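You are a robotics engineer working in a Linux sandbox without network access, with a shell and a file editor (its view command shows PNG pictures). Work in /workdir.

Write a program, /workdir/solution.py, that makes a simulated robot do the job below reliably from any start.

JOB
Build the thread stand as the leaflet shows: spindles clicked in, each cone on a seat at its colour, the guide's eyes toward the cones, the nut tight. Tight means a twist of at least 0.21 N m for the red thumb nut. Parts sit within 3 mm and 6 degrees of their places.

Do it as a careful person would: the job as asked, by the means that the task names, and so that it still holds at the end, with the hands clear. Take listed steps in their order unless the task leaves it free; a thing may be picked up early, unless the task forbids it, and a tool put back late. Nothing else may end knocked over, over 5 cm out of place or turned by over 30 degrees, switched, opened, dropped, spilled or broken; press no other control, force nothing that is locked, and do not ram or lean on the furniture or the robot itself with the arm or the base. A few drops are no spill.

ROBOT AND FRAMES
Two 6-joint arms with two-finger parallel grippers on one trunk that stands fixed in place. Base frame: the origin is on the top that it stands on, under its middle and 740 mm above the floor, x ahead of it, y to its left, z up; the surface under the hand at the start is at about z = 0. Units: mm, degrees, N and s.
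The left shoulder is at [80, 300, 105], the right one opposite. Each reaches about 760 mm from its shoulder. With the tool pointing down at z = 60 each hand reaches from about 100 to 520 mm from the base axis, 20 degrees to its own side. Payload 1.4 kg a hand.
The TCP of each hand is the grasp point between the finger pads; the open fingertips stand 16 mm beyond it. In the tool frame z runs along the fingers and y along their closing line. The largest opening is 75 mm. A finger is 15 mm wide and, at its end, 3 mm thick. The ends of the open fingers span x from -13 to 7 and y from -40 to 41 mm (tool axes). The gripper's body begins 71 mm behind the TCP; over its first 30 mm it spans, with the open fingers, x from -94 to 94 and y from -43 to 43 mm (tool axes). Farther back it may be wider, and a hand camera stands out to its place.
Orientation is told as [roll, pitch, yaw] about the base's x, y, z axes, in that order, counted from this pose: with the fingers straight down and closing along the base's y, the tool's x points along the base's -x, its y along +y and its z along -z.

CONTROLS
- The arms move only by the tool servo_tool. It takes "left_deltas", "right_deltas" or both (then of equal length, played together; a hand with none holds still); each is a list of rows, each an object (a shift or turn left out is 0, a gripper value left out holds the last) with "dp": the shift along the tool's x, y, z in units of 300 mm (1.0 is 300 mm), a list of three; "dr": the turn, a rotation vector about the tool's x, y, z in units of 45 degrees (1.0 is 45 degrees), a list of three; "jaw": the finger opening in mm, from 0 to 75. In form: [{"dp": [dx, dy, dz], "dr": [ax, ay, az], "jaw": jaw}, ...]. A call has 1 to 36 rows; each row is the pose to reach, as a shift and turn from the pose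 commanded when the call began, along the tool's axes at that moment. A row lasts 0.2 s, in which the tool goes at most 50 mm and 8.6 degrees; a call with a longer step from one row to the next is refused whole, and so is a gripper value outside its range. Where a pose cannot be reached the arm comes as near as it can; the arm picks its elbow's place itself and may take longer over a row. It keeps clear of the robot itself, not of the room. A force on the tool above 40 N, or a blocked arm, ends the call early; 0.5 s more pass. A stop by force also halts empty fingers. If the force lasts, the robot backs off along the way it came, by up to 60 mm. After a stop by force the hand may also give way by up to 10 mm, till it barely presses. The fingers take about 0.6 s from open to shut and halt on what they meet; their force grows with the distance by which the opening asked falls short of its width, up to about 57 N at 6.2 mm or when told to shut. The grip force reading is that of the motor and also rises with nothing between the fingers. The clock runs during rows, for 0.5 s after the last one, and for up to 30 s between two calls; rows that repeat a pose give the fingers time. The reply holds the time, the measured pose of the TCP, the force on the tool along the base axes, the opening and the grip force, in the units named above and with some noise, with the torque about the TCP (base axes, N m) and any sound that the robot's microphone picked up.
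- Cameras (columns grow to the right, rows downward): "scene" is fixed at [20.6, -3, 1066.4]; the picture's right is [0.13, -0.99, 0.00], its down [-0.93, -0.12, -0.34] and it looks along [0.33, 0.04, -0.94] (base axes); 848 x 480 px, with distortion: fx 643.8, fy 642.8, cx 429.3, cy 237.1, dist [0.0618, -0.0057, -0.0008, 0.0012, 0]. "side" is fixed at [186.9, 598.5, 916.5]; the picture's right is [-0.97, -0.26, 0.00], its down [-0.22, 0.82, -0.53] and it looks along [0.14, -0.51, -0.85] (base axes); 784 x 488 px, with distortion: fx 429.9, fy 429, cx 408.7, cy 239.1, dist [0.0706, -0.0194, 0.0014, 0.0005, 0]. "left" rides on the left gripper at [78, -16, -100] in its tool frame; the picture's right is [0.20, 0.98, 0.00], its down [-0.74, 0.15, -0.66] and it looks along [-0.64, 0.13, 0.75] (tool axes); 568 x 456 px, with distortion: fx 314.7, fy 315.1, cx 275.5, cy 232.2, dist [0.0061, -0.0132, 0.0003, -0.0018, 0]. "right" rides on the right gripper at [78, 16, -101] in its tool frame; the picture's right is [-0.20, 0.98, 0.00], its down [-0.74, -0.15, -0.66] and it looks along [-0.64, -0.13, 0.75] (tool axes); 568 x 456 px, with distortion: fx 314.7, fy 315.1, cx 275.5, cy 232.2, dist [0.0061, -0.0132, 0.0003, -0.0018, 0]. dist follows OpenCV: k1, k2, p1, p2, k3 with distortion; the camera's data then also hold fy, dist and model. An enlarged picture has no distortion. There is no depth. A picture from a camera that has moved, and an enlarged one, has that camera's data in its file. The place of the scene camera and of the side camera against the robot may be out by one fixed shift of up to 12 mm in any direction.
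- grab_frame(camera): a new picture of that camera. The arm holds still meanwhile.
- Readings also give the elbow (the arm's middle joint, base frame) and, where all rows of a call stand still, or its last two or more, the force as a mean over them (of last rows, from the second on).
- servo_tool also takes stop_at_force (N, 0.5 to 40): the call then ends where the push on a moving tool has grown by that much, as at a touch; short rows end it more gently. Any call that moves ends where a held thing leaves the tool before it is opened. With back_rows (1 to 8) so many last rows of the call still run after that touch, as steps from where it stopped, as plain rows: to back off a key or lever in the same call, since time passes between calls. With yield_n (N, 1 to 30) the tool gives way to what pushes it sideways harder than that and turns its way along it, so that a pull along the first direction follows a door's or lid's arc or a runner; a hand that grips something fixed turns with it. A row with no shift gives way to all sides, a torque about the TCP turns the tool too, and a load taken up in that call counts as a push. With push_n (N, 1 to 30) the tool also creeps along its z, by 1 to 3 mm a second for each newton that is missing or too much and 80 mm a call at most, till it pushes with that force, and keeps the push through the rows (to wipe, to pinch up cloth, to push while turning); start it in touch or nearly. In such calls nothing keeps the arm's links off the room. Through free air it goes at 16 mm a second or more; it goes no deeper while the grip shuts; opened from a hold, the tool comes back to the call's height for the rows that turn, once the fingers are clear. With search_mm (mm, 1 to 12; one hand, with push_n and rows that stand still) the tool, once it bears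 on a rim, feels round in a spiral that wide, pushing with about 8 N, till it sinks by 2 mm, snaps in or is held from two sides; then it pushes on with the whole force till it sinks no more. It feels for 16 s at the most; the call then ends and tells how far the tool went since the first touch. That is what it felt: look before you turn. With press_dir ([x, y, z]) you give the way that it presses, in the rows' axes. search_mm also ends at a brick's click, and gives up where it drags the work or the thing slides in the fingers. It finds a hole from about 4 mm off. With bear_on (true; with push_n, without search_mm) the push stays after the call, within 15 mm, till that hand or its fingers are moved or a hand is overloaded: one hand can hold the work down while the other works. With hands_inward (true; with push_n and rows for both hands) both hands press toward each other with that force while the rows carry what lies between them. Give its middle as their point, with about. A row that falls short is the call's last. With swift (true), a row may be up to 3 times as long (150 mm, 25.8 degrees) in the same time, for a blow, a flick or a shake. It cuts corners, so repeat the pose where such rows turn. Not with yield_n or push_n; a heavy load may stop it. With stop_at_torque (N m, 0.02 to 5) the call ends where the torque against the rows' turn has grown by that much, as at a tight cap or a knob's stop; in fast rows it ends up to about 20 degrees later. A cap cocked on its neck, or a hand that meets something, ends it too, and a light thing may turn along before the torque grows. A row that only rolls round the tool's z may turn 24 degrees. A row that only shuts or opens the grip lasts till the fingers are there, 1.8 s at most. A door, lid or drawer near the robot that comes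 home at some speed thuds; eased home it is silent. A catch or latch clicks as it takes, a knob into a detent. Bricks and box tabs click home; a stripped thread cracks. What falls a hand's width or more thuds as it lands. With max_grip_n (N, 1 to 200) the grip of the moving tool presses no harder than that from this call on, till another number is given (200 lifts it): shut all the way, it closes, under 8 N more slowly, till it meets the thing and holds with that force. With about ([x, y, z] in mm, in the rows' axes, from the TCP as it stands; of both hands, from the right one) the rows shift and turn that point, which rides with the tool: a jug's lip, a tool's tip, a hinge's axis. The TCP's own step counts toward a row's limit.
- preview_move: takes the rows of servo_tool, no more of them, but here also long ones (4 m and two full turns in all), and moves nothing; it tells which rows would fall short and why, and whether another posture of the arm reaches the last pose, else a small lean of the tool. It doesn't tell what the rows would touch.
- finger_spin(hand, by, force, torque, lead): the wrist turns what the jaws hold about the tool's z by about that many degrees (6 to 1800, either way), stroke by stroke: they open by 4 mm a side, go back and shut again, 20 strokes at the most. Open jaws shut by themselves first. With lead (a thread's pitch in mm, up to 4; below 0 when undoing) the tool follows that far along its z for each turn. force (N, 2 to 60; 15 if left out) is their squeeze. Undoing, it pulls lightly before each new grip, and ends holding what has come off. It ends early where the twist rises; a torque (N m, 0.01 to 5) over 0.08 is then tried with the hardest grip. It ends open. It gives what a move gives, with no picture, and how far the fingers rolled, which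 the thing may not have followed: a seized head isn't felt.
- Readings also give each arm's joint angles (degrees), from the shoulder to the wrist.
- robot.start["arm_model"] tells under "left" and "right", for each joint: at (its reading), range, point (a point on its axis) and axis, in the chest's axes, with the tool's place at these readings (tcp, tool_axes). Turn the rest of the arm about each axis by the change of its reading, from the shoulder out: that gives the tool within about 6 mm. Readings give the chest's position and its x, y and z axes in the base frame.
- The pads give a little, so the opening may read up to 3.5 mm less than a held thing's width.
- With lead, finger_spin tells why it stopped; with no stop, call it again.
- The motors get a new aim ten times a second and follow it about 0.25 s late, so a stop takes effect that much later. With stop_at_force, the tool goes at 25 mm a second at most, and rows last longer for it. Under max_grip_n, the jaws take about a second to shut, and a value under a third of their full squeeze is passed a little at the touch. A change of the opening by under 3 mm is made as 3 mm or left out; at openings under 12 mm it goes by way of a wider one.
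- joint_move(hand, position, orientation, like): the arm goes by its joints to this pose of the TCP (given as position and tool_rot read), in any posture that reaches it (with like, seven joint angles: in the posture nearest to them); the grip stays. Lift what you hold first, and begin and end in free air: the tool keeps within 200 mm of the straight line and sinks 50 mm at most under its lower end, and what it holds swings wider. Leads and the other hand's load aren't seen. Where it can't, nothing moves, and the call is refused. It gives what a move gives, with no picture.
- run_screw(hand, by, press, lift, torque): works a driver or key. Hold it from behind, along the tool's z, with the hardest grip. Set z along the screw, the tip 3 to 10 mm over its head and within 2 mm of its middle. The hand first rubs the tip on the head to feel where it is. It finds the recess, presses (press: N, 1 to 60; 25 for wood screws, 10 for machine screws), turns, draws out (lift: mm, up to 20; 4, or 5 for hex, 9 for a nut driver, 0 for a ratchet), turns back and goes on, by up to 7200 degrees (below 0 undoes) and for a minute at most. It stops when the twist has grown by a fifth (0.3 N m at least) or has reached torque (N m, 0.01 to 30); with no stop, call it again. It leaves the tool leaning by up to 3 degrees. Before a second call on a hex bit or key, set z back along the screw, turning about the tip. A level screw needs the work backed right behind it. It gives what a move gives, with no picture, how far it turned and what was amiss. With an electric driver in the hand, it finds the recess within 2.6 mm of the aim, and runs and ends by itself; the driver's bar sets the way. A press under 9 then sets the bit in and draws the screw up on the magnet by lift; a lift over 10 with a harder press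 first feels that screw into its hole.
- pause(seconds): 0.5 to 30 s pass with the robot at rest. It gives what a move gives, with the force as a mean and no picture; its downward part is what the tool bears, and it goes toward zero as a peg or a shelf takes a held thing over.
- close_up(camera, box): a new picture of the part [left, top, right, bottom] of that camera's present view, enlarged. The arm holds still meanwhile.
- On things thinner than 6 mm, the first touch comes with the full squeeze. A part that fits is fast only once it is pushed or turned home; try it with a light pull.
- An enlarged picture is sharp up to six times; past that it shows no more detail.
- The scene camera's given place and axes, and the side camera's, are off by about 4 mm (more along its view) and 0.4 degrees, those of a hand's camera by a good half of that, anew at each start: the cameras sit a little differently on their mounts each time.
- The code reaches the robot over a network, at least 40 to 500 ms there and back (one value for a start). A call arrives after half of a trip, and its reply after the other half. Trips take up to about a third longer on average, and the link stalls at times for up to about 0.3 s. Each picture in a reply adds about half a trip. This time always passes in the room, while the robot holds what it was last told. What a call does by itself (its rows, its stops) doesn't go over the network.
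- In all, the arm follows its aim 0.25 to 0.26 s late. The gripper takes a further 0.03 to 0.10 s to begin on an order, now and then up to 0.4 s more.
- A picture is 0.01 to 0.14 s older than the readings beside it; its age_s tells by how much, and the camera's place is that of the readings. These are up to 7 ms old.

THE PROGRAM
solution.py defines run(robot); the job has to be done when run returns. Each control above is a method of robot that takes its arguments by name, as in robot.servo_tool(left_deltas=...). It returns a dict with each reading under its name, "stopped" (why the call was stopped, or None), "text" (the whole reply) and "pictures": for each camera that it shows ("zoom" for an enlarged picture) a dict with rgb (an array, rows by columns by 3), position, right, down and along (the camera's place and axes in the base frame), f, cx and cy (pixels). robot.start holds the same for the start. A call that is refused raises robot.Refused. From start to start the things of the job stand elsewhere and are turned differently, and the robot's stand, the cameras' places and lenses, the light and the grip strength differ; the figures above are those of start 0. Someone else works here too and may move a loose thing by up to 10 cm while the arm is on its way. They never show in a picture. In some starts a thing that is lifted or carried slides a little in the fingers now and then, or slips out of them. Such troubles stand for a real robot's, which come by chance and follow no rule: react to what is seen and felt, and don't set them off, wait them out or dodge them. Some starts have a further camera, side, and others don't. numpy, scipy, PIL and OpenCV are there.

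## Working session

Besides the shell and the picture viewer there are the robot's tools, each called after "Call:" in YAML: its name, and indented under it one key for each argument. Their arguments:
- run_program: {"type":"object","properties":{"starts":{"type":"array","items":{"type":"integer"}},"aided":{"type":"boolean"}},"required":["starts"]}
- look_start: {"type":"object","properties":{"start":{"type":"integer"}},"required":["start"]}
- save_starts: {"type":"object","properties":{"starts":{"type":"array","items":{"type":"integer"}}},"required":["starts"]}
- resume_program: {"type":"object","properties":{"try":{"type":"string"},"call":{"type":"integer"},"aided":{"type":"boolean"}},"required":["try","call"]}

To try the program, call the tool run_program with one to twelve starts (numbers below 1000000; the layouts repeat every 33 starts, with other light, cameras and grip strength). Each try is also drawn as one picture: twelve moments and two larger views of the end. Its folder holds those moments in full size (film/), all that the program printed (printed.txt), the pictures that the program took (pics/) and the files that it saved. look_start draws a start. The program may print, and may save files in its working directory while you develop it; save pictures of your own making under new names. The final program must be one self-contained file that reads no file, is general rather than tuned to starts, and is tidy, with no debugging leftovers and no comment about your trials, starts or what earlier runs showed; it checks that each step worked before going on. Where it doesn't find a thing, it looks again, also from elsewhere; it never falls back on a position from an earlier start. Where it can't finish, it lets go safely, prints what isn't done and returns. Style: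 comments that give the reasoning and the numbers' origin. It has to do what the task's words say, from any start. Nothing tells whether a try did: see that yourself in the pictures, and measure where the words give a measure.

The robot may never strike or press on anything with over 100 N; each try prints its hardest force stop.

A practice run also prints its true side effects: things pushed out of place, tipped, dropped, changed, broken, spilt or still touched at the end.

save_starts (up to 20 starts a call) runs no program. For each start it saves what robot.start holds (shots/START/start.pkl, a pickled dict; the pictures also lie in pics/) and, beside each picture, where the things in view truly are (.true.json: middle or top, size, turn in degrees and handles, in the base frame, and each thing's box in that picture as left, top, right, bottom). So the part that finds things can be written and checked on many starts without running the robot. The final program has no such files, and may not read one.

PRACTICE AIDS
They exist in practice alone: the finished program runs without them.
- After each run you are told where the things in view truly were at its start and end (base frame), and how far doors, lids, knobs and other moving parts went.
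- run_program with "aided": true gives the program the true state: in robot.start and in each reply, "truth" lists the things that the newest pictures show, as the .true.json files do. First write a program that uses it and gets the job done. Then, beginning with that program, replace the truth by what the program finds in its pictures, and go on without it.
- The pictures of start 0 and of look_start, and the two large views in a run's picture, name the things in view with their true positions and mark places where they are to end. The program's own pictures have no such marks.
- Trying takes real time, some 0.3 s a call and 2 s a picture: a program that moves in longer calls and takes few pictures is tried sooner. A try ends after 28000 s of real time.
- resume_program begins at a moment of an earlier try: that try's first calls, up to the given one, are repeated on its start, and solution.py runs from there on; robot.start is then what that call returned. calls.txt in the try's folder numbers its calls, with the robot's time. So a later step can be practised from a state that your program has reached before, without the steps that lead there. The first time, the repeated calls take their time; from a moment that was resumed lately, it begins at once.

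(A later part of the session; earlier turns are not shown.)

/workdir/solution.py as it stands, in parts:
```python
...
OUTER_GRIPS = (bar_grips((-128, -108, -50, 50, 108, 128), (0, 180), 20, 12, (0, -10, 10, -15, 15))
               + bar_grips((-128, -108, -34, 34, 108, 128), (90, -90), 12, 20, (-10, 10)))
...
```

```bash
cd /workdir
grep -v -E "^ |^<|^$" runs/046_start75/notes.txt | awk '/PLAN mast/{f=1} f' | head -48 | cut -c1-250
```

```text
[100] PLAN mast 1.87 [('right', 14, 40)]
[102] inspect <mast [ 484.4 -614.5    7. ] lean 0.1 yaw -90.1 sup 0.74/135> rot[-0.04 -0.07  0.19] mm[-0.35 -0.01  0.05] rot[-0.32 -0.3   0.46] mm[ 1.42 -2.09  1.89] 287 ov_001.jpg
[104] inspect <mast [ 484.3 -614.5    6.9] lean 0.1 yaw -89.8 sup 0.68/119> rot[-0.02  0.04  0.29] mm[-0.17 -0.02 -0.13] rot[-0.06 -0.24  0.52] mm[ 1.44 -1.26  1.34] 262 ov_002.jpg
[110] at grip rot[0.13 0.14 0.01] mm[-0.44  0.08 -0.6 ]
[111] shut 13.50 49.6 rot[0.08 0.07 0.02] mm[-0.3   0.01 -0.48]
[112] lifted 13.50 [-4.   5.  -4.6]
[114] work <mast [ 389.3 -173.1   52.4] lean 4.6 yaw -98.5 sup 0.94/49> <base [ 357.9 -167.8    0.2] lean 0.0 yaw -98.8 sup 1.00/15> rot[0.63 3.45 0.15] mm[-3.38  0.78  1.92] rot[ 0.   -0.01 -0.02] mm[ 0.38 -0.49  0.14] ov_003.jpg
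[122] lined up rot[-0.23 -0.08  0.02] mm[-0.45 -0.2  -1.47]
[123] work <mast [ 397.2 -174.1   42.8] lean 0.3 yaw -98.8 sup 0.88/46> <base [ 356.9 -167.8   -0.1] lean 0.0 yaw -98.8 sup 1.00/3> rot[ 0.02 -0.13 -0.02] mm[0.16 0.05 0.01] rot[ 0.01  0.   -0.05] mm[-0.67 -0.43 -0.16] ov_004.jpg
[131] lined up rot[-0.05  0.02  0.22] mm[ 0.17  0.38 -0.4 ]
[132] enter [3.62 0.77 1.07] [0.5 2.3 6.1]
[133] enter [2.89 0.75 0.92] [2.4 1.5 3.6]
[134] enter [3.  0.2 1.1] [-1.9 -1.8  1.4]
[136] work <mast [ 392.6 -174.5   47.8] lean 1.5 yaw -99.8 sup 0.92/48> <base [ 357.5 -167.3    0.1] lean 0.0 yaw -98.7 sup 0.92/12> rot[ 0.36  0.88 -0.01] mm[-1.05  0.47  0.6 ] rot[-0.01  0.    0.02] mm[-0.1   0.01 -0.03] ov_005.jpg
[146] lined up rot[-0.11  0.06  0.07] mm[-0.12 -0.84 -0.78]
[147] work <mast [ 397.  -174.3   43.3] lean 0.2 yaw -98.7 sup 0.92/48> <base [ 357.4 -168.4    0.2] lean 0.0 yaw -98.8 sup 1.00/3> rot[-0.03 -0.07  0.01] mm[ 0.08 -0.02  0.01] rot[ 0.01 -0.01 -0.03] mm[-0.11 -1.04  0.11] ov_006.jpg
[147] lined up rot[-0.16  0.    0.13] mm[-0.02  0.24 -0.92]
[148] enter [2.06 0.97 1.28] [1.9 1.5 4.4]
[149] enter [1.49 0.66 1.08] [-0.6  1.   3.7]
[150] enter [1.77 0.66 1.17] [-2.3 -2.1  1.1]
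[152] work <mast [ 392.5 -174.6   48.8] lean 1.9 yaw -99.6 sup 0.88/45> <base [ 357.  -168.5    0.1] lean 0.0 yaw -98.8 sup 1.00/12> rot[0.38 1.5  0.1 ] mm[-1.81  0.48  2.69] rot[ 0.   -0.   -0.03] mm[-0.6  -1.13 -0.04] ov_007.jpg
[154] lined up rot[ 0.04 -0.21  0.08] mm[0.1  0.48 1.27]
[155] work <mast [ 396.3 -175.1   45.3] lean 0.2 yaw -98.8 sup 0.90/45> <base [ 357.4 -167.8    0.1] lean 0.0 yaw -98.8 sup 1.00/2> rot[ 0.02 -0.01 -0.04] mm[-0.11  0.02 -0.  ] rot[ 0.01 -0.   -0.02] mm[-0.19 -0.49  0.  ] ov_008.jpg
[155] lined up rot[ 0.06 -0.21  0.04] mm[-0.42 -0.15  1.23]
[156] enter [5.96 1.26 4.27] [-0.5  0.9  7.4]
[157] enter [5.25 1.55 4.3 ] [-0.9 -0.5  1.6]
[158] enter [5.19 1.27 4.21] [-2.4 -1.9  0.1]
[160] work <mast [ 392.9 -174.    49.2] lean 2.7 yaw -99.8 sup 0.92/45> <base [ 356.9 -167.2   -0.1] lean 0.0 yaw -98.8 sup 1.00/7> rot[ 0.59  2.47 -0.01] mm[-3.12  0.79 -0.21] rot[ 0.01  0.01 -0.02] mm[-0.63  0.1  -0.23] ov_009.jpg
[167] lined up rot[-0.11 -0.3   0.21] mm[ 0.15 -0.08  0.21]
[168] work <mast [ 397.6 -173.1   44.1] lean 0.4 yaw -98.6 sup 0.78/38> <base [ 357.6 -167.3    0.1] lean 0.0 yaw -98.8 sup 0.00/0> rot[-0.03 -0.03 -0.  ] mm[ 0.04 -0.05  0.01] rot[0. 0. 0.] mm[0. 0. 0.] ov_010.jpg
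[169] work <mast [ 390.2 -171.3   46.9] lean 6.7 yaw -98.7 sup 0.65/30> <base [ 357.5 -167.3    0.1] lean 0.0 yaw -98.8 sup 1.00/11> rot[ 1.61  6.82 -0.06] mm[-7.36  1.79  2.78] rot[ 0.  0. -0.] mm[-0.09  0.01 -0.04] ov_011.jpg
[178] lined up rot[ 0.17 -0.46  0.01] mm[1.48 0.6  1.26]
[179] enter [ 5.57  3.66 -1.37] [ 1.  -0.1  1.5]
[180] enter [ 5.88  2.88 -3.66] [2.7 2.5 1. ]
[181] enter [ 6.07  1.23 -5.85] [ 1.2 -2.9 -0.6]
[183] work <mast [ 407.  -171.    43.6] lean 3.9 yaw -99.6 sup 0.72/34> <base [ 357.6 -167.3    0.1] lean 0.0 yaw -98.8 sup 0.00/0> rot[-0.67 -3.06  0.04] mm[ 4.76 -1.16  2.32] rot[-0. -0.  0.] mm[0. 0. 0.] ov_012.jpg
[184] work <mast [ 398.9 -169.1   52.4] lean 1.9 yaw -99.8 sup 0.58/25> <base [ 356.7 -167.2   -0.3] lean 0.0 yaw -98.8 sup 1.00/4> rot[ 0.51  2.11 -0.08] mm[-3.34  0.66 11.14] rot[ 0.03  0.01 -0.06] mm[-0.84  0.13 -0.4 ] ov_013.jpg
[194] lined up rot[ 0.38 -0.93 -0.14] mm[4.09 1.59 2.69]
[195] work <mast [ 399.6 -171.2   46.4] lean 1.0 yaw -99.0 sup 0.70/30> <base [ 357.6 -167.3    0.1] lean 0.0 yaw -98.8 sup 0.00/0> rot[-0.02 -0.03  0.01] mm[ 0.03 -0.11 -0.  ] rot[ 0. -0.  0.] mm[0. 0. 0.] ov_014.jpg
[196] work <mast [ 398.7 -171.5   61.5] lean 0.5 yaw -99.0 sup 0.47/25> <base [ 356.7 -168.1   -0.2] lean 0.0 yaw -98.8 sup 0.67/6> rot[-0.33  0.43 -0.07] mm[-0.87 -0.38 15.14] rot[ 0.    0.01 -0.02] mm[-0.89 -0.75 -0.34] ov_015.jpg
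[205] lined up rot[ 1.04 -1.67 -0.15] mm[7.32 3.95 5.28]
[206] enter [9.58 6.37 3.91] [3.2 0.4 2.3]
[207] TROUBLE the mast does not go in Traceback (most recent call last):
[208] lifted 13.50 [ 0.7  0.  -3.6]
[208] PLAN mast 2.31 [('right', 15, 58)]
[210] work <mast [ 406.5 -173.2   47.4] lean 4.3 yaw -98.9 sup 0.71/42> <base [ 357.3 -168.4    0.1] lean 0.0 yaw -98.7 sup 1.00/8> rot[-0.3  -3.45  0.04] mm[ 6.39 -0.9  -9.65] rot[-0.03 -0.    0.03] mm[-0.22 -1.08  0.  ] ov_016.jpg
[220] lined up rot[ 0.94 -1.82 -0.15] mm[8.3  4.02 5.36]
[221] work <mast [ 403.8 -170.1   48.5] lean 1.6 yaw -98.9 sup 0.65/35> <base [ 356.1 -167.8   -0.7] lean 0.0 yaw -98.8 sup 1.00/3> rot[0.21 0.67 0.03] mm[-1.4   0.38 -0.93] rot[ 0.01  0.01 -0.03] mm[-1.49 -0.43 -0.77] ov_017.jpg
```

```bash
cd /workdir; grep -v -E "^ |^<|^$" runs/046_start76/notes.txt | awk '/PLAN mast/{f=1} f' | head -34 | cut -c1-250
```

```text
[91] PLAN mast 0.76 [('right', 14, 30)]
[93] inspect <mast [ 486.  -318.     7.1] lean 0.0 yaw -89.9 sup 0.97/182> rot[ 0.01 -0.01 -0.1 ] mm[-0.19  0.04  0.08] rot[-0.07  0.06 -0.14] mm[-0.76  1.98 -0.75] 365 ov_001.jpg
[95] inspect <mast [ 485.8 -318.     7.1] lean 0.0 yaw -89.9 sup 0.79/148> rot[0.01 0.01 0.03] mm[-0.17  0.04  0.02] rot[-0.06  0.13 -0.16] mm[-0.98  2.29 -0.98] 341 ov_002.jpg
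[96] at grip rot[ 0.02 -0.02 -0.13] mm[-0.58  0.65  0.92]
[97] shut 13.30 59.0 rot[ 0.02 -0.09 -0.13] mm[-0.18  0.65  0.84]
[98] lifted 13.30 [-4.8  1.3 -4.2]
[101] work <mast [242.8 129.1  63.9] lean 5.0 yaw 3.9 sup 0.87/68> <base [245.1  99.8  -0.3] lean 0.0 yaw 4.0 sup 1.00/30> rot[-4.34 -0.26  0.1 ] mm[ 0.42 -5.41 10.1 ] rot[-0.01  0.02 -0.04] mm[-0.51  0.02 -0.3 ] ov_003.jpg
[111] lined up rot[-1.05  0.3  -0.33] mm[-0.51 -4.97 -4.34]
[112] work <mast [241.6 138.   40. ] lean 0.6 yaw 3.8 sup 0.90/64> <base [244.8 101.4   0. ] lean 0.1 yaw 4.0 sup 0.97/33> rot[1.4  0.11 0.07] mm[-0.15  3.3   0.63] rot[-0.13  0.04 -0.09] mm[-0.77  1.64  0.02] ov_004.jpg
[121] lined up rot[-0.56  0.02  0.04] mm[ 0.02 -3.36 -1.42]
[122] enter [-0.19 -3.91 -9.62] [ 2.   2.3 -0.4]
[123] lower [-0.21 -2.12  9.56] [4.3 2.3 2.8]
[124] lower [ 0.23 -1.12  8.39] [0.5 1.3 5.9]
[125] down rot[ 0.06 -0.26 -0.14] mm[ 0.38 -1.68  8.61] [-2.6 -5.4  1.3]
[125] TROUBLE the mast is stuck on its way down Traceback (most recent call last):
[126] lifted 13.30 [-2.4 -4.8 -4.2]
[127] lifted 13.30 [-3.6 -4.2 -4. ]
[127] PLAN mast 1.69 [('right', 14, 33)]
[129] work <mast [240.4 125.6  53.2] lean 10.0 yaw 4.0 sup 0.74/49> <base [245.7  99.9  -0.5] lean 0.0 yaw 4.0 sup 1.00/35> rot[-8.66  0.18  0.06] mm[-0.42 -9.59  3.36] rot[-0.01  0.01 -0.08] mm[ 0.13  0.12 -0.48] ov_005.jpg
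[139] lined up rot[ 1.44 -0.54  0.1 ] mm[1.41 5.87 7.17]
[140] work <mast [244.4 145.5  50.6] lean 1.5 yaw 4.1 sup 0.80/52> <base [244.8  99.7  -0.1] lean 0.0 yaw 4.1 sup 0.20/1> rot[-0.04  0.02  0.05] mm[ 0.01 -0.15 -0.04] rot[-0.   -0.01  0.03] mm[-0.81 -0.06 -0.06] ov_006.jpg
[141] work <mast [244.2 144.6  69.2] lean 1.8 yaw 4.2 sup 0.69/42> <base [245.1  97.8  -0.8] lean 0.0 yaw 4.0 sup 0.88/21> rot[ 0.3  -0.06  0.15] mm[-0.16 -0.99 18.48] rot[-0.01  0.01 -0.03] mm[-0.51 -1.91 -0.8 ] ov_007.jpg
[150] lined up rot[ 2.57 -1.27  0.23] mm[ 6.28 13.36  6.47]
[151] enter [ 4.8  15.13  2.97] [1.9 4.5 2.1]
[153] work <mast [247.3 155.3  49. ] lean 7.1 yaw 3.7 sup 0.87/55> <base [246.8  99.7  -0.6] lean 0.1 yaw 4.1 sup 0.97/38> rot[4.43 0.08 0.24] mm[-0.01  3.15 -0.69] rot[ 0.06 -0.02  0.06] mm[ 1.19  0.01 -0.63] ov_008.jpg
[163] lined up rot[ 2.84 -0.94  0.4 ] mm[ 5.06 15.2   5.94]
[164] work <mast [249.  151.9  48.1] lean 1.8 yaw 4.4 sup 0.77/49> <base [247.1  98.4  -1. ] lean 0.1 yaw 4.2 sup 0.96/26> rot[-1.36 -0.02 -0.08] mm[ 0.07 -2.93 -1.21] rot[ 0.05 -0.04  0.13] mm[ 1.55 -1.34 -1.01] ov_009.jpg
[173] lined up rot[ 2.5 -1.1  0.2] mm[ 5.55 13.36  4.52]
[174] enter [ 5.93 13.93  3.06] [1.5 5.3 1.4]
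[176] work <mast [251.4 154.3  49.4] lean 3.3 yaw 4.1 sup 0.81/52> <base [247.5  99.3  -0.7] lean 0.0 yaw 4.0 sup 1.00/30> rot[ 0.39 -0.02  0.02] mm[ 0.05  2.6  -2.18] rot[ 0.03  0.02 -0.07] mm[ 1.96 -0.41 -0.7 ] ov_010.jpg
[186] lined up rot[ 2.6  -1.16  0.42] mm[ 5.16 14.51  5.54]
[187] work <mast [250.9 152.1  48.2] lean 2.2 yaw 4.3 sup 0.80/53> <base [246.9  98.7  -1.1] lean 0.1 yaw 4.2 sup 1.00/22> rot[-0.76  0.01 -0.08] mm[ 0.03 -1.7  -0.68] rot[ 0.04 -0.05  0.14] mm[ 1.34 -1.04 -1.12] ov_011.jpg
[196] lined up rot[ 2.43 -1.11  0.41] mm[ 4.78 13.4   4.78]
[197] enter [ 5.56 14.69  0.95] [-0.1  4.5  1.9]
```

```bash
cd /workdir; ls src; wc -l src/*; ls runs | tail -20
```

```text
10_geometry.py
20_shapes.py
30_vision.py
40_arm.py
45_armclass.py
50_cell.py
55_finding.py
60_calibrate.py
65_planning.py
70_handling.py
80_fitting.py
85_nut.py
88_mending.py
90_job.py
   160 src/10_geometry.py
   220 src/20_shapes.py
   259 src/30_vision.py
    76 src/40_arm.py
   224 src/45_armclass.py
   233 src/50_cell.py
   255 src/55_finding.py
   116 src/60_calibrate.py
   314 src/65_planning.py
   228 src/70_handling.py
   174 src/80_fitting.py
   181 src/85_nut.py
   177 src/88_mending.py
   166 src/90_job.py
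  2783 total
042_start41
042_start43
042_start98
043_start200
043_start205
043_start210
043_start215
043_start221
043_start226
044_start231
044_start235
044_start240
044_start245
044_start250
044_start258
045_start94
046_start113
046_start45
046_start75
046_start76
```

```bash
cd /workdir; diff -r /tmp/w/src_042 src | head -150; ls /tmp/w/ | head -50
```

```text
diff -r /tmp/w/src_042/10_geometry.py src/10_geometry.py
0a1,6
> """Builds the thread stand: spindles, seats, cones by colour, mast, guide bar and thumb nut.
> 
> The arms' readings are some mm and degrees off, which is more than the fits allow. So each arm is
> first calibrated by its own camera. After that, every grip and every fit is lined up in pictures that
> show the part together with what is round it, and is checked before the next step begins.
> """
105,110d110
< 
< 
< def swing(a, b):
<     """The least turn, as a rotation vector, that brings direction a onto direction b."""
<     axis = np.cross(unit(a), unit(b))
<     return unit(axis) * np.arctan2(np.linalg.norm(axis), unit(a) @ unit(b))
diff -r /tmp/w/src_042/20_shapes.py src/20_shapes.py
93c93,94
<             rows.append(np.hstack([apply(T, own[:, :3]), own[:, 3:6] @ T[:3, :3].T, own[:, 6:9] @ T[:3, :3].T, own[:, 9:]]))
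---
>             tangents, outwards = own[:, 3:6] @ T[:3, :3].T, own[:, 6:9] @ T[:3, :3].T
>             rows.append(np.hstack([apply(T, own[:, :3]), tangents, outwards, own[:, 9:]]))
105a107
>         self.showing = self.seen = self.support = self.posterior = None  # what the last fit made of it
diff -r /tmp/w/src_042/50_cell.py src/50_cell.py
42a43
>         self.edges = None  # where the table ends, to the right and to the left
diff -r /tmp/w/src_042/55_finding.py src/55_finding.py
99c99,100
<     thing.cov = spread(thing.T, (5, 5, 20 * (thing.shape in (MAST, BAR)) + 0.01), (5, 5, 5)) if tumbled else lying(thing)
---
>     spin = 20 if thing.shape in (MAST, BAR) else 0.01
>     thing.cov = spread(thing.T, (5, 5, spin), (5, 5, 5)) if tumbled else lying(thing)
147a149,155
>     def table_edges(self):
>         """The least and the greatest y at which the top shows within the arms' reach. The robot need
>         not stand in the table's middle."""
>         xs, ys = self.points[0, :, 0, 0], self.points[0, 0, :, 1]
>         bare = (self.shares["table"] + self.shares["shade"])[0, (xs > 150) & (xs < 520)].mean(0) > 0.5
>         return ys[bare].min(), ys[bare].max()
> 
151,152c159,162
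<         # The leaflet's white merges with the wall's, so its colour places it poorly.
<         reaches = (60, 20) if shape is LEAFLET else (12, 6, 3) if tumbled else (8 + Thing(name, shape, None).size() / 30,)
---
>         reaches = (12, 6, 3) if tumbled else (8 + np.linalg.norm(shape.high - shape.low) / 30,)
>         if shape is LEAFLET:
>             # Its white merges with the wall's, so its colour places it poorly.
>             reaches = (60, 20)
159,160c169
<                     best = thing
<                     merit = best.merit = colour + 2 * edges
---
>                     best, merit = thing, colour + 2 * edges
208a218
>     cell.edges = survey.table_edges()
diff -r /tmp/w/src_042/60_calibrate.py src/60_calibrate.py
40c40,41
<         seen = max((fit_base(view, Thing("base", BASE, T @ end), 50) for end in END_FOR_END), key=lambda seen: seen.seen)
---
>         ways = [fit_base(view, Thing("base", BASE, T @ end), 50) for end in END_FOR_END]
>         seen = max(ways, key=lambda way: way.seen)
67c68
<     """Fits the errors of the arms, and the base's place on the table. Returns the misfits."""
---
>     """Fits the errors of the arms, and the base's place on the table."""
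91d91
<     return np.linalg.norm(result.fun[:-len(start) - 3 * len(arms)].reshape(-1, 6), axis=1)
112c112,113
<                 note("model", arm.name, arm.q / DEG, fit_model(sightings, base, guess)[-1])
---
>                 fit_model(sightings, base, guess)
>                 note("model", arm.name, arm.q / DEG)
diff -r /tmp/w/src_042/65_planning.py src/65_planning.py
85a86,89
> # Grips far from the bar's middle bear more twist, so they are kept for the third attempt on. They
> # reach a bar that lies close beside its rest, which is 40 mm shorter at each end.
> OUTER_GRIPS = (bar_grips((-128, -108, -50, 50, 108, 128), (0, 180), 20, 12, (0, -10, 10, -15, 15))
>                + bar_grips((-128, -108, -34, 34, 108, 128), (90, -90), 12, 20, (-10, 10)))
103c107,108
<     costs = np.where(lowest > 0.5 - grace, strain(arm, q, 3 - grace), np.inf) + cell.random.uniform(0, cell.whim, len(tools))
---
>     costs = np.where(lowest > 0.5 - grace, strain(arm, q, 3 - grace), np.inf)
>     costs += cell.random.uniform(0, cell.whim, len(tools))
142c147,150
<     return stances(cell, part, part.T, 30, around, taking=True)
---
>     found = stances(cell, part, part.T, 30, around, taking=True)
>     if part.shape is BAR and cell.whim >= 1:
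>         found |= stances(cell, part, part.T, 30, around, itertools.product(cell.arms, OUTER_GRIPS), True)
>     return found
181c189,190
<             poses[:, :3, :3] = Rotation.from_rotvec(cell.random.normal(0, scatter, (count, 3))).as_matrix() @ poses[:, :3, :3]
---
>             tips = Rotation.from_rotvec(cell.random.normal(0, scatter, (count, 3))).as_matrix()
>             poses[:, :3, :3] = tips @ poses[:, :3, :3]
262,263c271,274
<     """Poses on the table with room round them, those within easy reach first."""
<     spots = np.array([(x, y, 0.0) for x in range(150, 520, 30) for y in range(-540, 541, 30)])
---
>     """Poses on the table with room round them, those within easy reach first. They keep 100 mm from
>     the table's edges, or half the part's length."""
>     right, left = np.add(cell.edges, np.multiply(max(100, part.size() / 2), (1, -1)))
>     spots = np.array([(x, y, 0.0) for x in range(150, 520, 30) for y in range(-540, 541, 30) if right < y < left])
300,301c311,312
<     part = arm.held
<     for _, spin in stances(cell, part, shift(3 * UP) @ goal, rise - 3, cell.standing(), [(arm, present_grip(arm))]).values():
---
>     part, choices = arm.held, [(arm, present_grip(arm))]
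>     for _, spin in stances(cell, part, shift(3 * UP) @ goal, rise - 3, cell.standing(), choices).values():
diff -r /tmp/w/src_042/85_nut.py src/85_nut.py
69c69,70
<         return self.middle + yaw_of(self.grip.pose @ inv(self.tool(self.middle)) @ self.arm.tcp() @ inv(self.grip.pose)) / DEG
---
>         turned = self.grip.pose @ inv(self.tool(self.middle)) @ self.arm.tcp() @ inv(self.grip.pose)
>         return self.middle + yaw_of(turned) / DEG
diff -r /tmp/w/src_042/88_mending.py src/88_mending.py
19c19,20
<     rests = [T for T in (resting(thing.shape, tilt) for tilt in tilts) if apply(T, thing.shape.corners)[:, 2].max() < 110]
---
>     rests = [resting(thing.shape, tilt) for tilt in tilts]
>     rests = [T for T in rests if apply(T, thing.shape.corners)[:, 2].max() < 110]
87c88,90
<     cell.things.remove(thing) if thing.shape is not BASE else None
---
>     # While it is sought, all the room round its last place stands for it. The base keeps its rank.
>     sought = [thing] * (thing.shape is not BASE)
>     cell.things = [other for other in cell.things if other not in sought]
99,100c102
<         cell.unknown = []
<         cell.things.append(thing) if thing.shape is not BASE else None
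---
>         cell.unknown, cell.things = [], cell.things + sought
151c153
<         except (Trouble, ValueError) as trouble:
---
>         except (Trouble, ValueError, IndexError) as trouble:
diff -r /tmp/w/src_042/90_job.py src/90_job.py
108c108,109
<     beside = [(k, part) for k, part in options if part.shape is SPINDLE and np.linalg.norm((part.T - mast.T)[:2, 3]) < 55]
---
>     beside = [(k, part) for k, part in options
>               if part.shape is SPINDLE and np.linalg.norm((part.T - mast.T)[:2, 3]) < 55]
162c163
<     except Trouble as trouble:
---
>     except (Trouble, ValueError, IndexError) as trouble:
S.pkl
a.py
a1.py
a2.py
a3.py
a4.py
a5.py
a6.py
a7.py
a8.py
a9.py
all.txt
all_16.txt
arm.png
b.py
b1.py
b1a.txt
b1b.txt
b2.py
b3.py
b4.py
b5.py
b6.py
bare0.pkl
bare1.pkl
c1.py
c1.txt
c1a.txt
c1b.txt
c2.py
c2.txt
c3.py
c4.py
c5.py
c6.py
c7.py
cal.pkl
cams_033_start39.pkl
cams_033_start42.pkl
cams_033_start80.pkl
cams_033_start90.pkl
cams_034_start113.pkl
cams_034_start45.pkl
cams_034_start50.pkl
cams_034_start54.pkl
cams_034_start55.pkl
cams_034_start75.pkl
d0
d1
d1.py
```

```bash
cd /workdir; cat src/70_handling.py src/80_fitting.py
```

```text
# ----------------------------------------------------------------------------------------------
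# Handling. The hand comes and goes along its own axis, which keeps the part in its camera's view,
# and it lifts and lowers straight up and down.
# ----------------------------------------------------------------------------------------------
def free_length(arm, T, way, longest):
    """How far, up to longest mm, the tool can go from T along a direction."""
    lengths = np.arange(0, longest + 1, 5)
    poses = np.array([shift(way * length) @ T for length in lengths])
    blocked = np.flatnonzero(arm.slack(arm.joints_for(poses)) < 2)
    return lengths[max(blocked[0] - 1, 0)] if len(blocked) else lengths[-1]


def clear_of(part, T):
    """How far back along its axis the tool must be for even shut fingers to clear the part."""
    backs = np.arange(10, 130, 5)
    hands = Thing("hand", hand_shape(0), np.array([T @ shift(0, 0, -back) for back in backs]))
    return backs[np.argmax(clearance([hands], [part]) > 8)]


def loose_in_hand(part, tool):
    """Between flat pads a part can slide and swing, but hardly leave their plane."""
    lever = np.eye(6)
    lever[3:, :3] = np.cross(np.eye(3), part.T[:3, 3] - tool[:3, 3]).T
    return lever @ spread(tool, (0.7, 2, 1), (2, 0.8, 2)) @ lever.T


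def landmark(cell, target, *without):
    """A target as a fit may move it, and the other things. The mast has play in its socket. The
    base lies flat, and the spindles that have clicked in are one with it."""
    if target.shape is MAST:
        return target.at(target.T, spread(target.T, (1, 1, 1.5), (2, 2, 1))), cell.standing(target, *without)
    fast = [thing for thing in cell.standing(*without) if thing.shape is SPINDLE and thing.site]
    shape = Assembly([(BASE, KEYED[0]), *((SPINDLE, thing.site.pose) for thing in fast)])
    return (Thing(target.name, shape, target.T, spread(target.T, (0.3, 0.3, 0.5), (2.5, 2.5, 1.5))),
            cell.standing(target, *fast, *without))


def seek_in_hand(views, arm, part, reach, others):
    """The part may have slid between the pads, by up to so many mm and degrees."""
    step = min(200 / part.size(), 2)
    ticks = np.arange(-(reach // step), reach // step + 1) * step
    sweep(views, part, inv(arm.in_hand) @ turn(1, ticks * DEG) @ arm.in_hand, reach, 1 + (reach > 15), others,
          arm.tcp()[:3, [0, 2]].T)


def take_bearings(cell, view, point, reach):
    """Sets a hand's camera right by the things round a point. At the end of its reach an arm may
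    be 12 mm off its model, and one thin part does not tell in which way. Returns on how many
    edge samples that rests."""
    near = [thing for thing in cell.standing() if thing.shape in RESTS and np.linalg.norm(thing.middle() - point) < 230]
    supposed, others = view.camera.T, cell.standing(*near)
    group = Thing("group", Assembly([(thing.shape, thing.T) for thing in near]), np.eye(4))
    sweep([view], group, KEYED, reach, 1, others, across_sight(view, point))
    view.camera.T, near = inv(group.T) @ supposed, [thing.at(thing.T) for thing in near]
    for span in (4, 2.5, 2.5):
        view.camera.cov = spread(view.camera.T, [reach / 20] * 3, [reach / 2] * 3)
        fit([view], near, span, others, {view.camera: supposed})
    view.camera.cov, evidence = None, sum(thing.seen for thing in near if thing.support > 0.6)
    if evidence < 40 and reach < 14:
        view.camera.T = supposed
        return take_bearings(cell, view, point, 14)
    return evidence


def sight_standing(cell, arm, part, drift, reach):
    """Measures a standing part. Returns the drift: the shift from true poses to those that the
    arm's model has here."""
    view = cell.view(arm, apply(drift, part.middle()), min(0.8 * part.size(), 200) + 2 * reach + 20)
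    supposed, others = view.camera.T, cell.standing(part)
    view.camera.T = inv(drift) @ supposed
    evidence = take_bearings(cell, view, part.middle(), reach)
    seen = part.at(part.T, spread(np.eye(4), (0.3, 0.3, 1), (1, 1, 0.5)))
    fit([view], [seen], 2.5, others)
    # What is nearly hidden is taken on trust; the fingers will tell.
    showing = len(view.outline(seen, others)[0]) > 25
    if showing and (seen.support < 0.7 or part.shape is BAR):
        moved = part.at(part.T, spread(np.eye(4), (0.4, 0.4, 3), (5, 5, 1.5)))
        home_in([view], moved, 12, others)
        fit([view], [moved], 2.5, others, {moved: part.T})
        seen = max(seen, moved, key=lambda thing: thing.seen)
    note("inspect", [view], [seen], twist_between(part.T, seen.T), twist_between(seen.T, supposed @ inv(view.camera.T) @ seen.T), evidence)
    if seen.support < SURE[part.shape] if showing else evidence < 40:
        raise Lost(part, "is not where it was")
    part.T = seen.T
    return supposed @ inv(view.camera.T)


def sight_offered(cell, arm, part, reach):
    """Measures a part in the other hand."""
    view = cell.view(arm, part.middle(), min(0.8 * part.size(), 200) + 2 * reach + 20)
    seen, others, giver = part.at(part.T), cell.standing(), cell.other(arm)
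    seek_in_hand([view], giver, seen, reach, others)
    sweep([view], seen, KEYED, 4, 1, others, across_sight(view, part.middle()))
    seen.cov = loose_in_hand(seen, giver.tcp()) + spread(seen.T, [0.3] * 3, [2] * 3)
    fit([view], [seen], 2.5, others)
    note("offered", [view], [seen], twist_between(part.T, seen.T))
    # Where little of it shows, that little has to match well.
    if seen.support >= (MATCH if seen.seen > 25 else 0.8) and seen.seen >= 10:
        part.T, giver.in_hand = seen.T, inv(giver.tcp()) @ seen.T
    elif reach < 25:
        sight_offered(cell, arm, part, 25)
    else:
        raise Lost(part, "is not where it was")


def take_hold(cell, arm, part, grip):
    """Comes up to the part, looking as it comes, and shuts the fingers on it."""
    G, drift = grip.roll @ grip.pose, np.eye(4)
    T = part.T @ G
    near = clear_of(part, T)
    far = free_length(arm, T, -T[:3, 2], near + 40)
    cell.travel(arm, arm.joints_for(T @ shift(0, 0, -far)), grip.width + GAPE)
    for reach in (14, 5) if far > near + 10 else (14,):
        if reach == 5:
            arm.glide(T @ shift(0, 0, -near))
        if part in cell.standing():
            drift = sight_standing(cell, arm, part, drift, reach)
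        else:
            sight_offered(cell, arm, part, reach)
        T = drift @ part.T @ G
    arm.glide(T, 12)
    arm.settle(T, 1.0)
    note("at grip", twist_between(T, arm.tcp()))
    arm.jaws(0, 6, max_grip_n=KINDS[part.shape].force)
    note("shut", arm.gape(), arm.reading("gripper_force"), twist_between(T, arm.tcp()))
    # The pads give, so the opening may read 3.5 mm under the part's width.
    if not grip.width - 5 < arm.gape() < grip.width + 3:
        arm.jaws(grip.width + GAPE)
        arm.glide(T @ shift(0, 0, -far))
        raise Lost(part, "was missed by the fingers")
    # Shutting squares the part between the pads, so only a miss within their plane remains.
    miss = twist_between(np.eye(4), inv(arm.tcp()) @ T) * (0, 1, 0, 1, 0, 1)
    arm.held, arm.in_hand, arm.hold = part, nudged(np.eye(4), miss) @ inv(grip.pose), arm.gape()
    part.T = arm.tcp() @ arm.in_hand


def lift(cell, arm, least):
    """Straight up by so many mm, or more till the held part is free of what it stood in."""
    heights = np.arange(least, 130, 5)
    poses = np.array([shift(UP * height) @ arm.held.T for height in heights])
    height = heights[np.argmax(clearance([arm.held.at(poses)], cell.standing()) > 8)]
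    arm.glide(shift(UP * free_length(arm, arm.tcp(), UP, height)) @ arm.tcp(), 12)
    note("lifted", arm.gape(), arm.reading("contact_force"))


def draw_back(arm, part, least=0):
    T = arm.tcp()
    arm.glide(T @ shift(0, 0, -free_length(arm, T, -T[:3, 2], max(clear_of(part, T) + 15, least))), 15)


def let_go(arm, back=0):
    """Takes the strain out of the arm, so that it does not spring, then opens and draws back."""
    part = arm.held
    arm.ramp([arm.q])
    arm.jaws(arm.gape() + GAPE)
    arm.held = None
    draw_back(arm, part, back)


def hand_over(cell, part, move):
    """The other arm brings the part to the meeting, and this move's arm takes it there."""
    giver = cell.other(move.arm)
    cell.travel(giver, giver.joints_for(move.meeting @ inv(giver.in_hand)))
    take_hold(cell, move.arm, part, move.grip)
    let_go(giver, 80)
    cell.park(giver)


def take_up(cell, part, moves):
    """Follows a plan till the part is in its last grip. Returns the arm that has it."""
    cell.park(cell.other(moves[0].arm))
    if moves[0].arm.held is not part:
        part.haunts = [part.T]
        take_hold(cell, moves[0].arm, part, moves[0].grip)
        lift(cell, moves[0].arm, 50)
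    for move in moves[1:]:
        hand_over(cell, part, move)
    return moves[-1].arm


def watch(cell, arm, goal, depth):
    """Brings the other arm's camera to see the held part enter its goal, from the side of this
    arm's camera. It leaves this arm room to go down and to draw back."""
    watcher, point, down = cell.other(arm), goal[:3, 3] + UP * depth, goal @ inv(arm.in_hand)
    ahead = arm.joints_for(np.array([down @ shift(0, 0, -back) for back in (0, 35, 70)]))
    sight = (arm.tcp() @ arm.lens_mount())[:3, 3] - point
    postures = cell.outlooks(watcher, point, (200, 520), (12, 50))
    across = (watcher.frames(postures)[-1] @ watcher.lens_mount())[:, :3, 3] - point
    alike = np.abs(unit(across[:, :2]) @ unit(sight[:2]))
    costs = 4 * alike ** 2 + np.linalg.norm(across, axis=1) / 100
    points = point + np.array(list(itertools.product((-12, 12), (-12, 12), (2, 25))))
    blockers = [*cell.standing(), *arm.body()]
    if arm.held.shape is BAR:
        # Seen from its end, the bar would hide the mast.
        points = point + np.outer((25, -8, -20, -32, -44, -56), UP)
        blockers = [arm.held.at(shift(UP * (depth + 4)) @ goal), *(b for b in blockers if b.shape is not MAST)]
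    with cell.avoiding([part for q in ahead[joint_room(ahead) > 0] for part in arm.body(q, 60)[:6]]):
        return [watcher] if cell.go_and_look(watcher, postures, points, blockers, costs, 1.0) else []


def sight_work(cell, eyes, target, point, width, search):
    """Measures the held part and its target in the same pictures. Their distance from each other
    is then exact, whatever the arms' models miss. The part is sought so many mm round its place in
    the hand; 0 if that has just been measured. Returns the target as the first eye has it."""
    arm, (seen, others) = eyes[0], landmark(cell, target)
    part, tool = arm.held.at(arm.held.T), arm.tcp()
    views = [cell.view(eye, point, width) for eye in eyes]
    if search:
        seek_in_hand(views, arm, part, search, [seen, *others])
    part.cov = loose_in_hand(part, tool) * (1 if search else 0.15)
    for view in views[1:]:
        # The two arms' models differ by a mm or two, so the second camera is set by what both see.
        view.camera.cov = spread(view.camera.T, [0.15] * 3, [1.5] * 3)
    priors = {t: t.T for t in (part, seen, *(view.camera for view in views))}
    align(views, [part, seen], point, max(5, search / 2), others)
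    fit(views, [part, seen], 1.8, others, priors)
    note("work", views, [part, seen], twist_between(tool @ arm.in_hand, part.T), twist_between(target.T, seen.T))
    if min(part.support, seen.support) < 0.6 and search < 25:
        return sight_work(cell, eyes, target, point, 260, 25)
    if seen.support < MATCH and seen.showing > 30:
        cell.things[0].lost = True
        raise Lost(target, "is not where it was")
    if min(part.support, seen.support) < MATCH:
        raise Trouble(f"the {part.name} and its place do not show clearly")
    arm.held.T, arm.in_hand = part.T, inv(tool) @ part.T
    return seen


# ----------------------------------------------------------------------------------------------
# Fitting. A site is a part's final pose in its target's frame, and how deep it goes in.
# ----------------------------------------------------------------------------------------------
Site = collections.namedtuple("Site", "target pose depth")


def tool_for(arm, goal, height):
    """The tool's pose that has the held part so high over its goal."""
    return shift(UP * height) @ goal @ inv(arm.in_hand)


def offset(arm, goal):
    return arm.held.T[:3, 3] - goal[:3, 3]


def push(arm, goal, force, height=None):
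    """Presses on the held part's foot with a force (N) while it stands upright over its goal."""
    height = offset(arm, goal)[2] if height is None else height
    arm.ramp([arm.bear(tool_for(arm, goal, height), goal[:3, 3] + UP * height, force)])


def line_up(cell, eyes, site, rim, widths, within):
    """Brings the part to hang 4 mm over a rim, looking once for each width of picture. Returns its
    goal as the carrying arm has it."""
    arm = eyes[0]
    for look, width in enumerate(widths):
        mouth = apply(site.target.T @ site.pose, UP * rim)
        seen = sight_work(cell, eyes, site.target, (mouth + arm.held.middle()) / 2 if look == 0 else mouth + 12 * UP,
                          width, 10 if look == 0 else 0)
        goal = seen.T @ site.pose
        T = tool_for(arm, goal, rim + 4)
        if look == 0:
            arm.glide(T, 10)
        arm.settle(T, within, arm.in_hand[:3, 3])
        note("lined up", twist_between(T @ arm.in_hand, arm.held.T))
    return goal


def enter(arm, goal, rim, deep, wiggle):
    """Lowers the part some mm past a rim, and tells whether it went in. If it lands on the rim, it
    is pushed lightly, turning some degrees to and fro, and the second time toward the middle."""
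    arm.glide(tool_for(arm, goal, rim - deep), 3)
    for step in range(3):
        off = offset(arm, goal)
        note("enter", off - UP * rim, arm.reading("contact_force"))
        # The wrist is so soft that a part skids far once it slides. One that has gone about as far
        # aside as down is on the rim rather than in the hole.
        aside = np.linalg.norm(off[:2])
        inside = rim - off[2] > max(deep / 2, 1.5 * aside)
        if inside or step == 2 or aside > 9:
            return inside
        push(arm, goal @ turn(2, wiggle * DEG * (-1) ** step),
             -(2.5 + 0.5 * step) * (UP + 0.1 * step * unit(off * (1, 1, 0))), off[2] - 1)


def thread_in(cell, eyes, site, rim, deep, wiggle=0.0, widths=(150, 90), within=0.5):
    """Takes the part past a rim and returns its goal. Where it misses, it is lifted and lined up
    anew. Friction may lead it astray alike each time, so the later aims lie 1 mm to three sides."""
    for aside in [KEYED[0], KEYED[0], *(shift(T[:3, 0]) for T in yaws(120))]:
        goal = line_up(cell, eyes, site._replace(pose=site.pose @ aside), rim, widths, within)
        if enter(eyes[0], goal, rim, deep, wiggle):
            return goal @ inv(aside)
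        eyes[0].glide(shift(11 * UP) @ eyes[0].tcp(), 6)
    raise Trouble(f"the {eyes[0].held.name} does not go in")


def lower(arm, goal):
    """Slides the part down to its goal, 20 mm at a time, and presses it there lightly."""
    while offset(arm, goal)[2] > 4:
        before = offset(arm, goal)[2]
        arm.glide(tool_for(arm, goal, max(before - 20, 0)), 7)
        note("lower", offset(arm, goal), arm.reading("contact_force"))
        if offset(arm, goal)[2] > before - 2:
            break
    push(arm, goal, -4 * UP)
    note("down", twist_between(goal, arm.held.T), arm.reading("contact_force"))
    if offset(arm, goal)[2] > 8:
        raise Trouble(f"the {arm.held.name} is stuck on its way down")


def click_home(arm, goal):
    """Pushes harder step by step till the click is heard; push fits take up to 25 N. A hand that
    has sunk 9 mm too deep is sliding down the spindle."""
    clicks = arm.cell.clicks
    with contextlib.suppress(Stopped):
        for force in range(10, 38, 4):
            if arm.cell.clicks == clicks and offset(arm, goal)[2] > -9:
                push(arm, goal, -force * UP, 1)
                note("press", force, twist_between(goal, arm.held.T), arm.reading("contact_force"))
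    push(arm, goal, -2 * UP, 0)


def measure(cell, arm, part, site):
    """By how many mm a part that has been let go sits too high, as this arm's camera sees it."""
    target, others = landmark(cell, site.target, part)
    goal = target.T @ site.pose
    view = cell.view(arm, apply(goal, UP * min(part.shape.high[2] / 2, 40)), 260 if site.target.shape is BASE else 110)
    seen = part.at(goal)
    align([view], [target], goal[:3, 3], 5, [*others, seen])
    fit([view], [target], 2, [*others, seen])
    goal, others = target.T @ site.pose, [*others, target]
    turns = turn(2, np.arange(-10, 11) * DEG) if part.shape is BAR else KEYED
    home, raised = part.at(goal), part.at(goal)
    # What it sits in or on lets it stray sideways by a mm or two only.
    sweep([view], home, turns, 3, 0.5, others)
    raised.T = level(*goal[:3, 3], yaw_of(home.T))
    sweep([view], raised, [shift(UP * height) for height in np.arange(3, site.depth + 3)], 3, 1, others)
    for seen in (home, raised):
        seen.cov = spread(seen.T, (1.5, 1.5, 3 if part.shape in (MAST, BAR) else 0.01), (1, 1, 1))
        fit([view], [seen], 2, others, {seen: level(*goal[:2, 3], seen.T[2, 3], yaw_of(seen.T))})
    # Long upright edges fit at any height, and a shadow may pass for a nearer rim. So the raised
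    # pose has to fit well, and clearly better.
    seen = raised if raised.support > max(home.support + 0.08, 0.66) else home
    note("hyp", [home, raised], float(raised.T[2, 3] - goal[2, 3]))
    note("measure", [view], [seen, target], twist_between(goal, seen.T))
    if seen.support < MATCH:
        raise Lost(cell.things[0] if target.support < MATCH and target.seen else part, "is not in its place")
    return seen.T[2, 3] - goal[2, 3]


def rise_for(part, site):
    """How high over its site the part comes in."""
    return site.depth + (8 if part.shape is NUT else 15)


def install(cell, arm, site):
    """Puts the held part into its site, lets go of it and checks that it sits there."""
    part, clicks = arm.held, cell.clicks
    spun = site._replace(pose=site.pose @ best_spin(cell, arm, site.target.T @ site.pose, rise_for(part, site)))
    goal = site.target.T @ spun.pose
    part.haunts.append(goal)
    cell.travel(arm, arm.joints_for(tool_for(arm, goal, rise_for(part, site))))
    # Cones and seats have 3 mm to spare over a spindle's point. The rest need a second camera,
    # and so do a new attempt and a hand whose own camera sees little of the base.
    close, (target, others) = part.shape not in (SEAT, CONE), landmark(cell, site.target)
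    watched = close or cell.whim or len(cell.view(arm, part.middle(), 260).outline(target, [part, *others])[0]) < 40
    eyes = [arm] + (watch(cell, arm, goal, site.depth) if watched else [])
    if part.shape is NUT:
        # The nut slides 9 mm down the stud before the thread takes it.
        goal = thread_in(cell, eyes, spun, site.depth, 9, 10)
        for angle in (10, -10):
            push(arm, goal @ turn(2, angle * DEG), -4 * UP, 6)
    elif close:
        goal = thread_in(cell, eyes, spun, site.depth, 5, 1.5)
        if part.shape is BAR:
            # Past the stud comes the square tenon, and meanwhile the mast may have tipped in its play.
            arm.glide(tool_for(arm, goal, 19), 5)
            goal = thread_in(cell, eyes, spun, 12, 6, 2, (110, 90))
        (click_home if part.shape is SPINDLE else lower)(arm, goal)
    else:
        lower(arm, thread_in(cell, eyes, spun, site.depth, 10, 0, (260,), 1))
    let_go(arm)
    part.T = site.target.T @ site.pose
    if part.shape is not NUT:
        too_high = measure(cell, arm, part, site)
        part.T = shift(too_high * UP) @ part.T
        if too_high > 3:
            raise Trouble(f"the {part.name} sits {too_high:.0f} mm too high")
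    if part.shape is SPINDLE and cell.clicks == clicks:
        raise Trouble("the spindle has not clicked in")
    part.site = site
    cell.park(cell.other(arm))


def set_down(cell, arm, goal):
    """Stands the held part on the table."""
    part = arm.held
    goal = goal @ best_spin(cell, arm, goal, 25)
    cell.travel(arm, arm.joints_for(tool_for(arm, goal, 25)))
    lower(arm, goal)
    let_go(arm)
    part.T = level(*part.T[:2, 3], 0, yaw_of(part.T))
```

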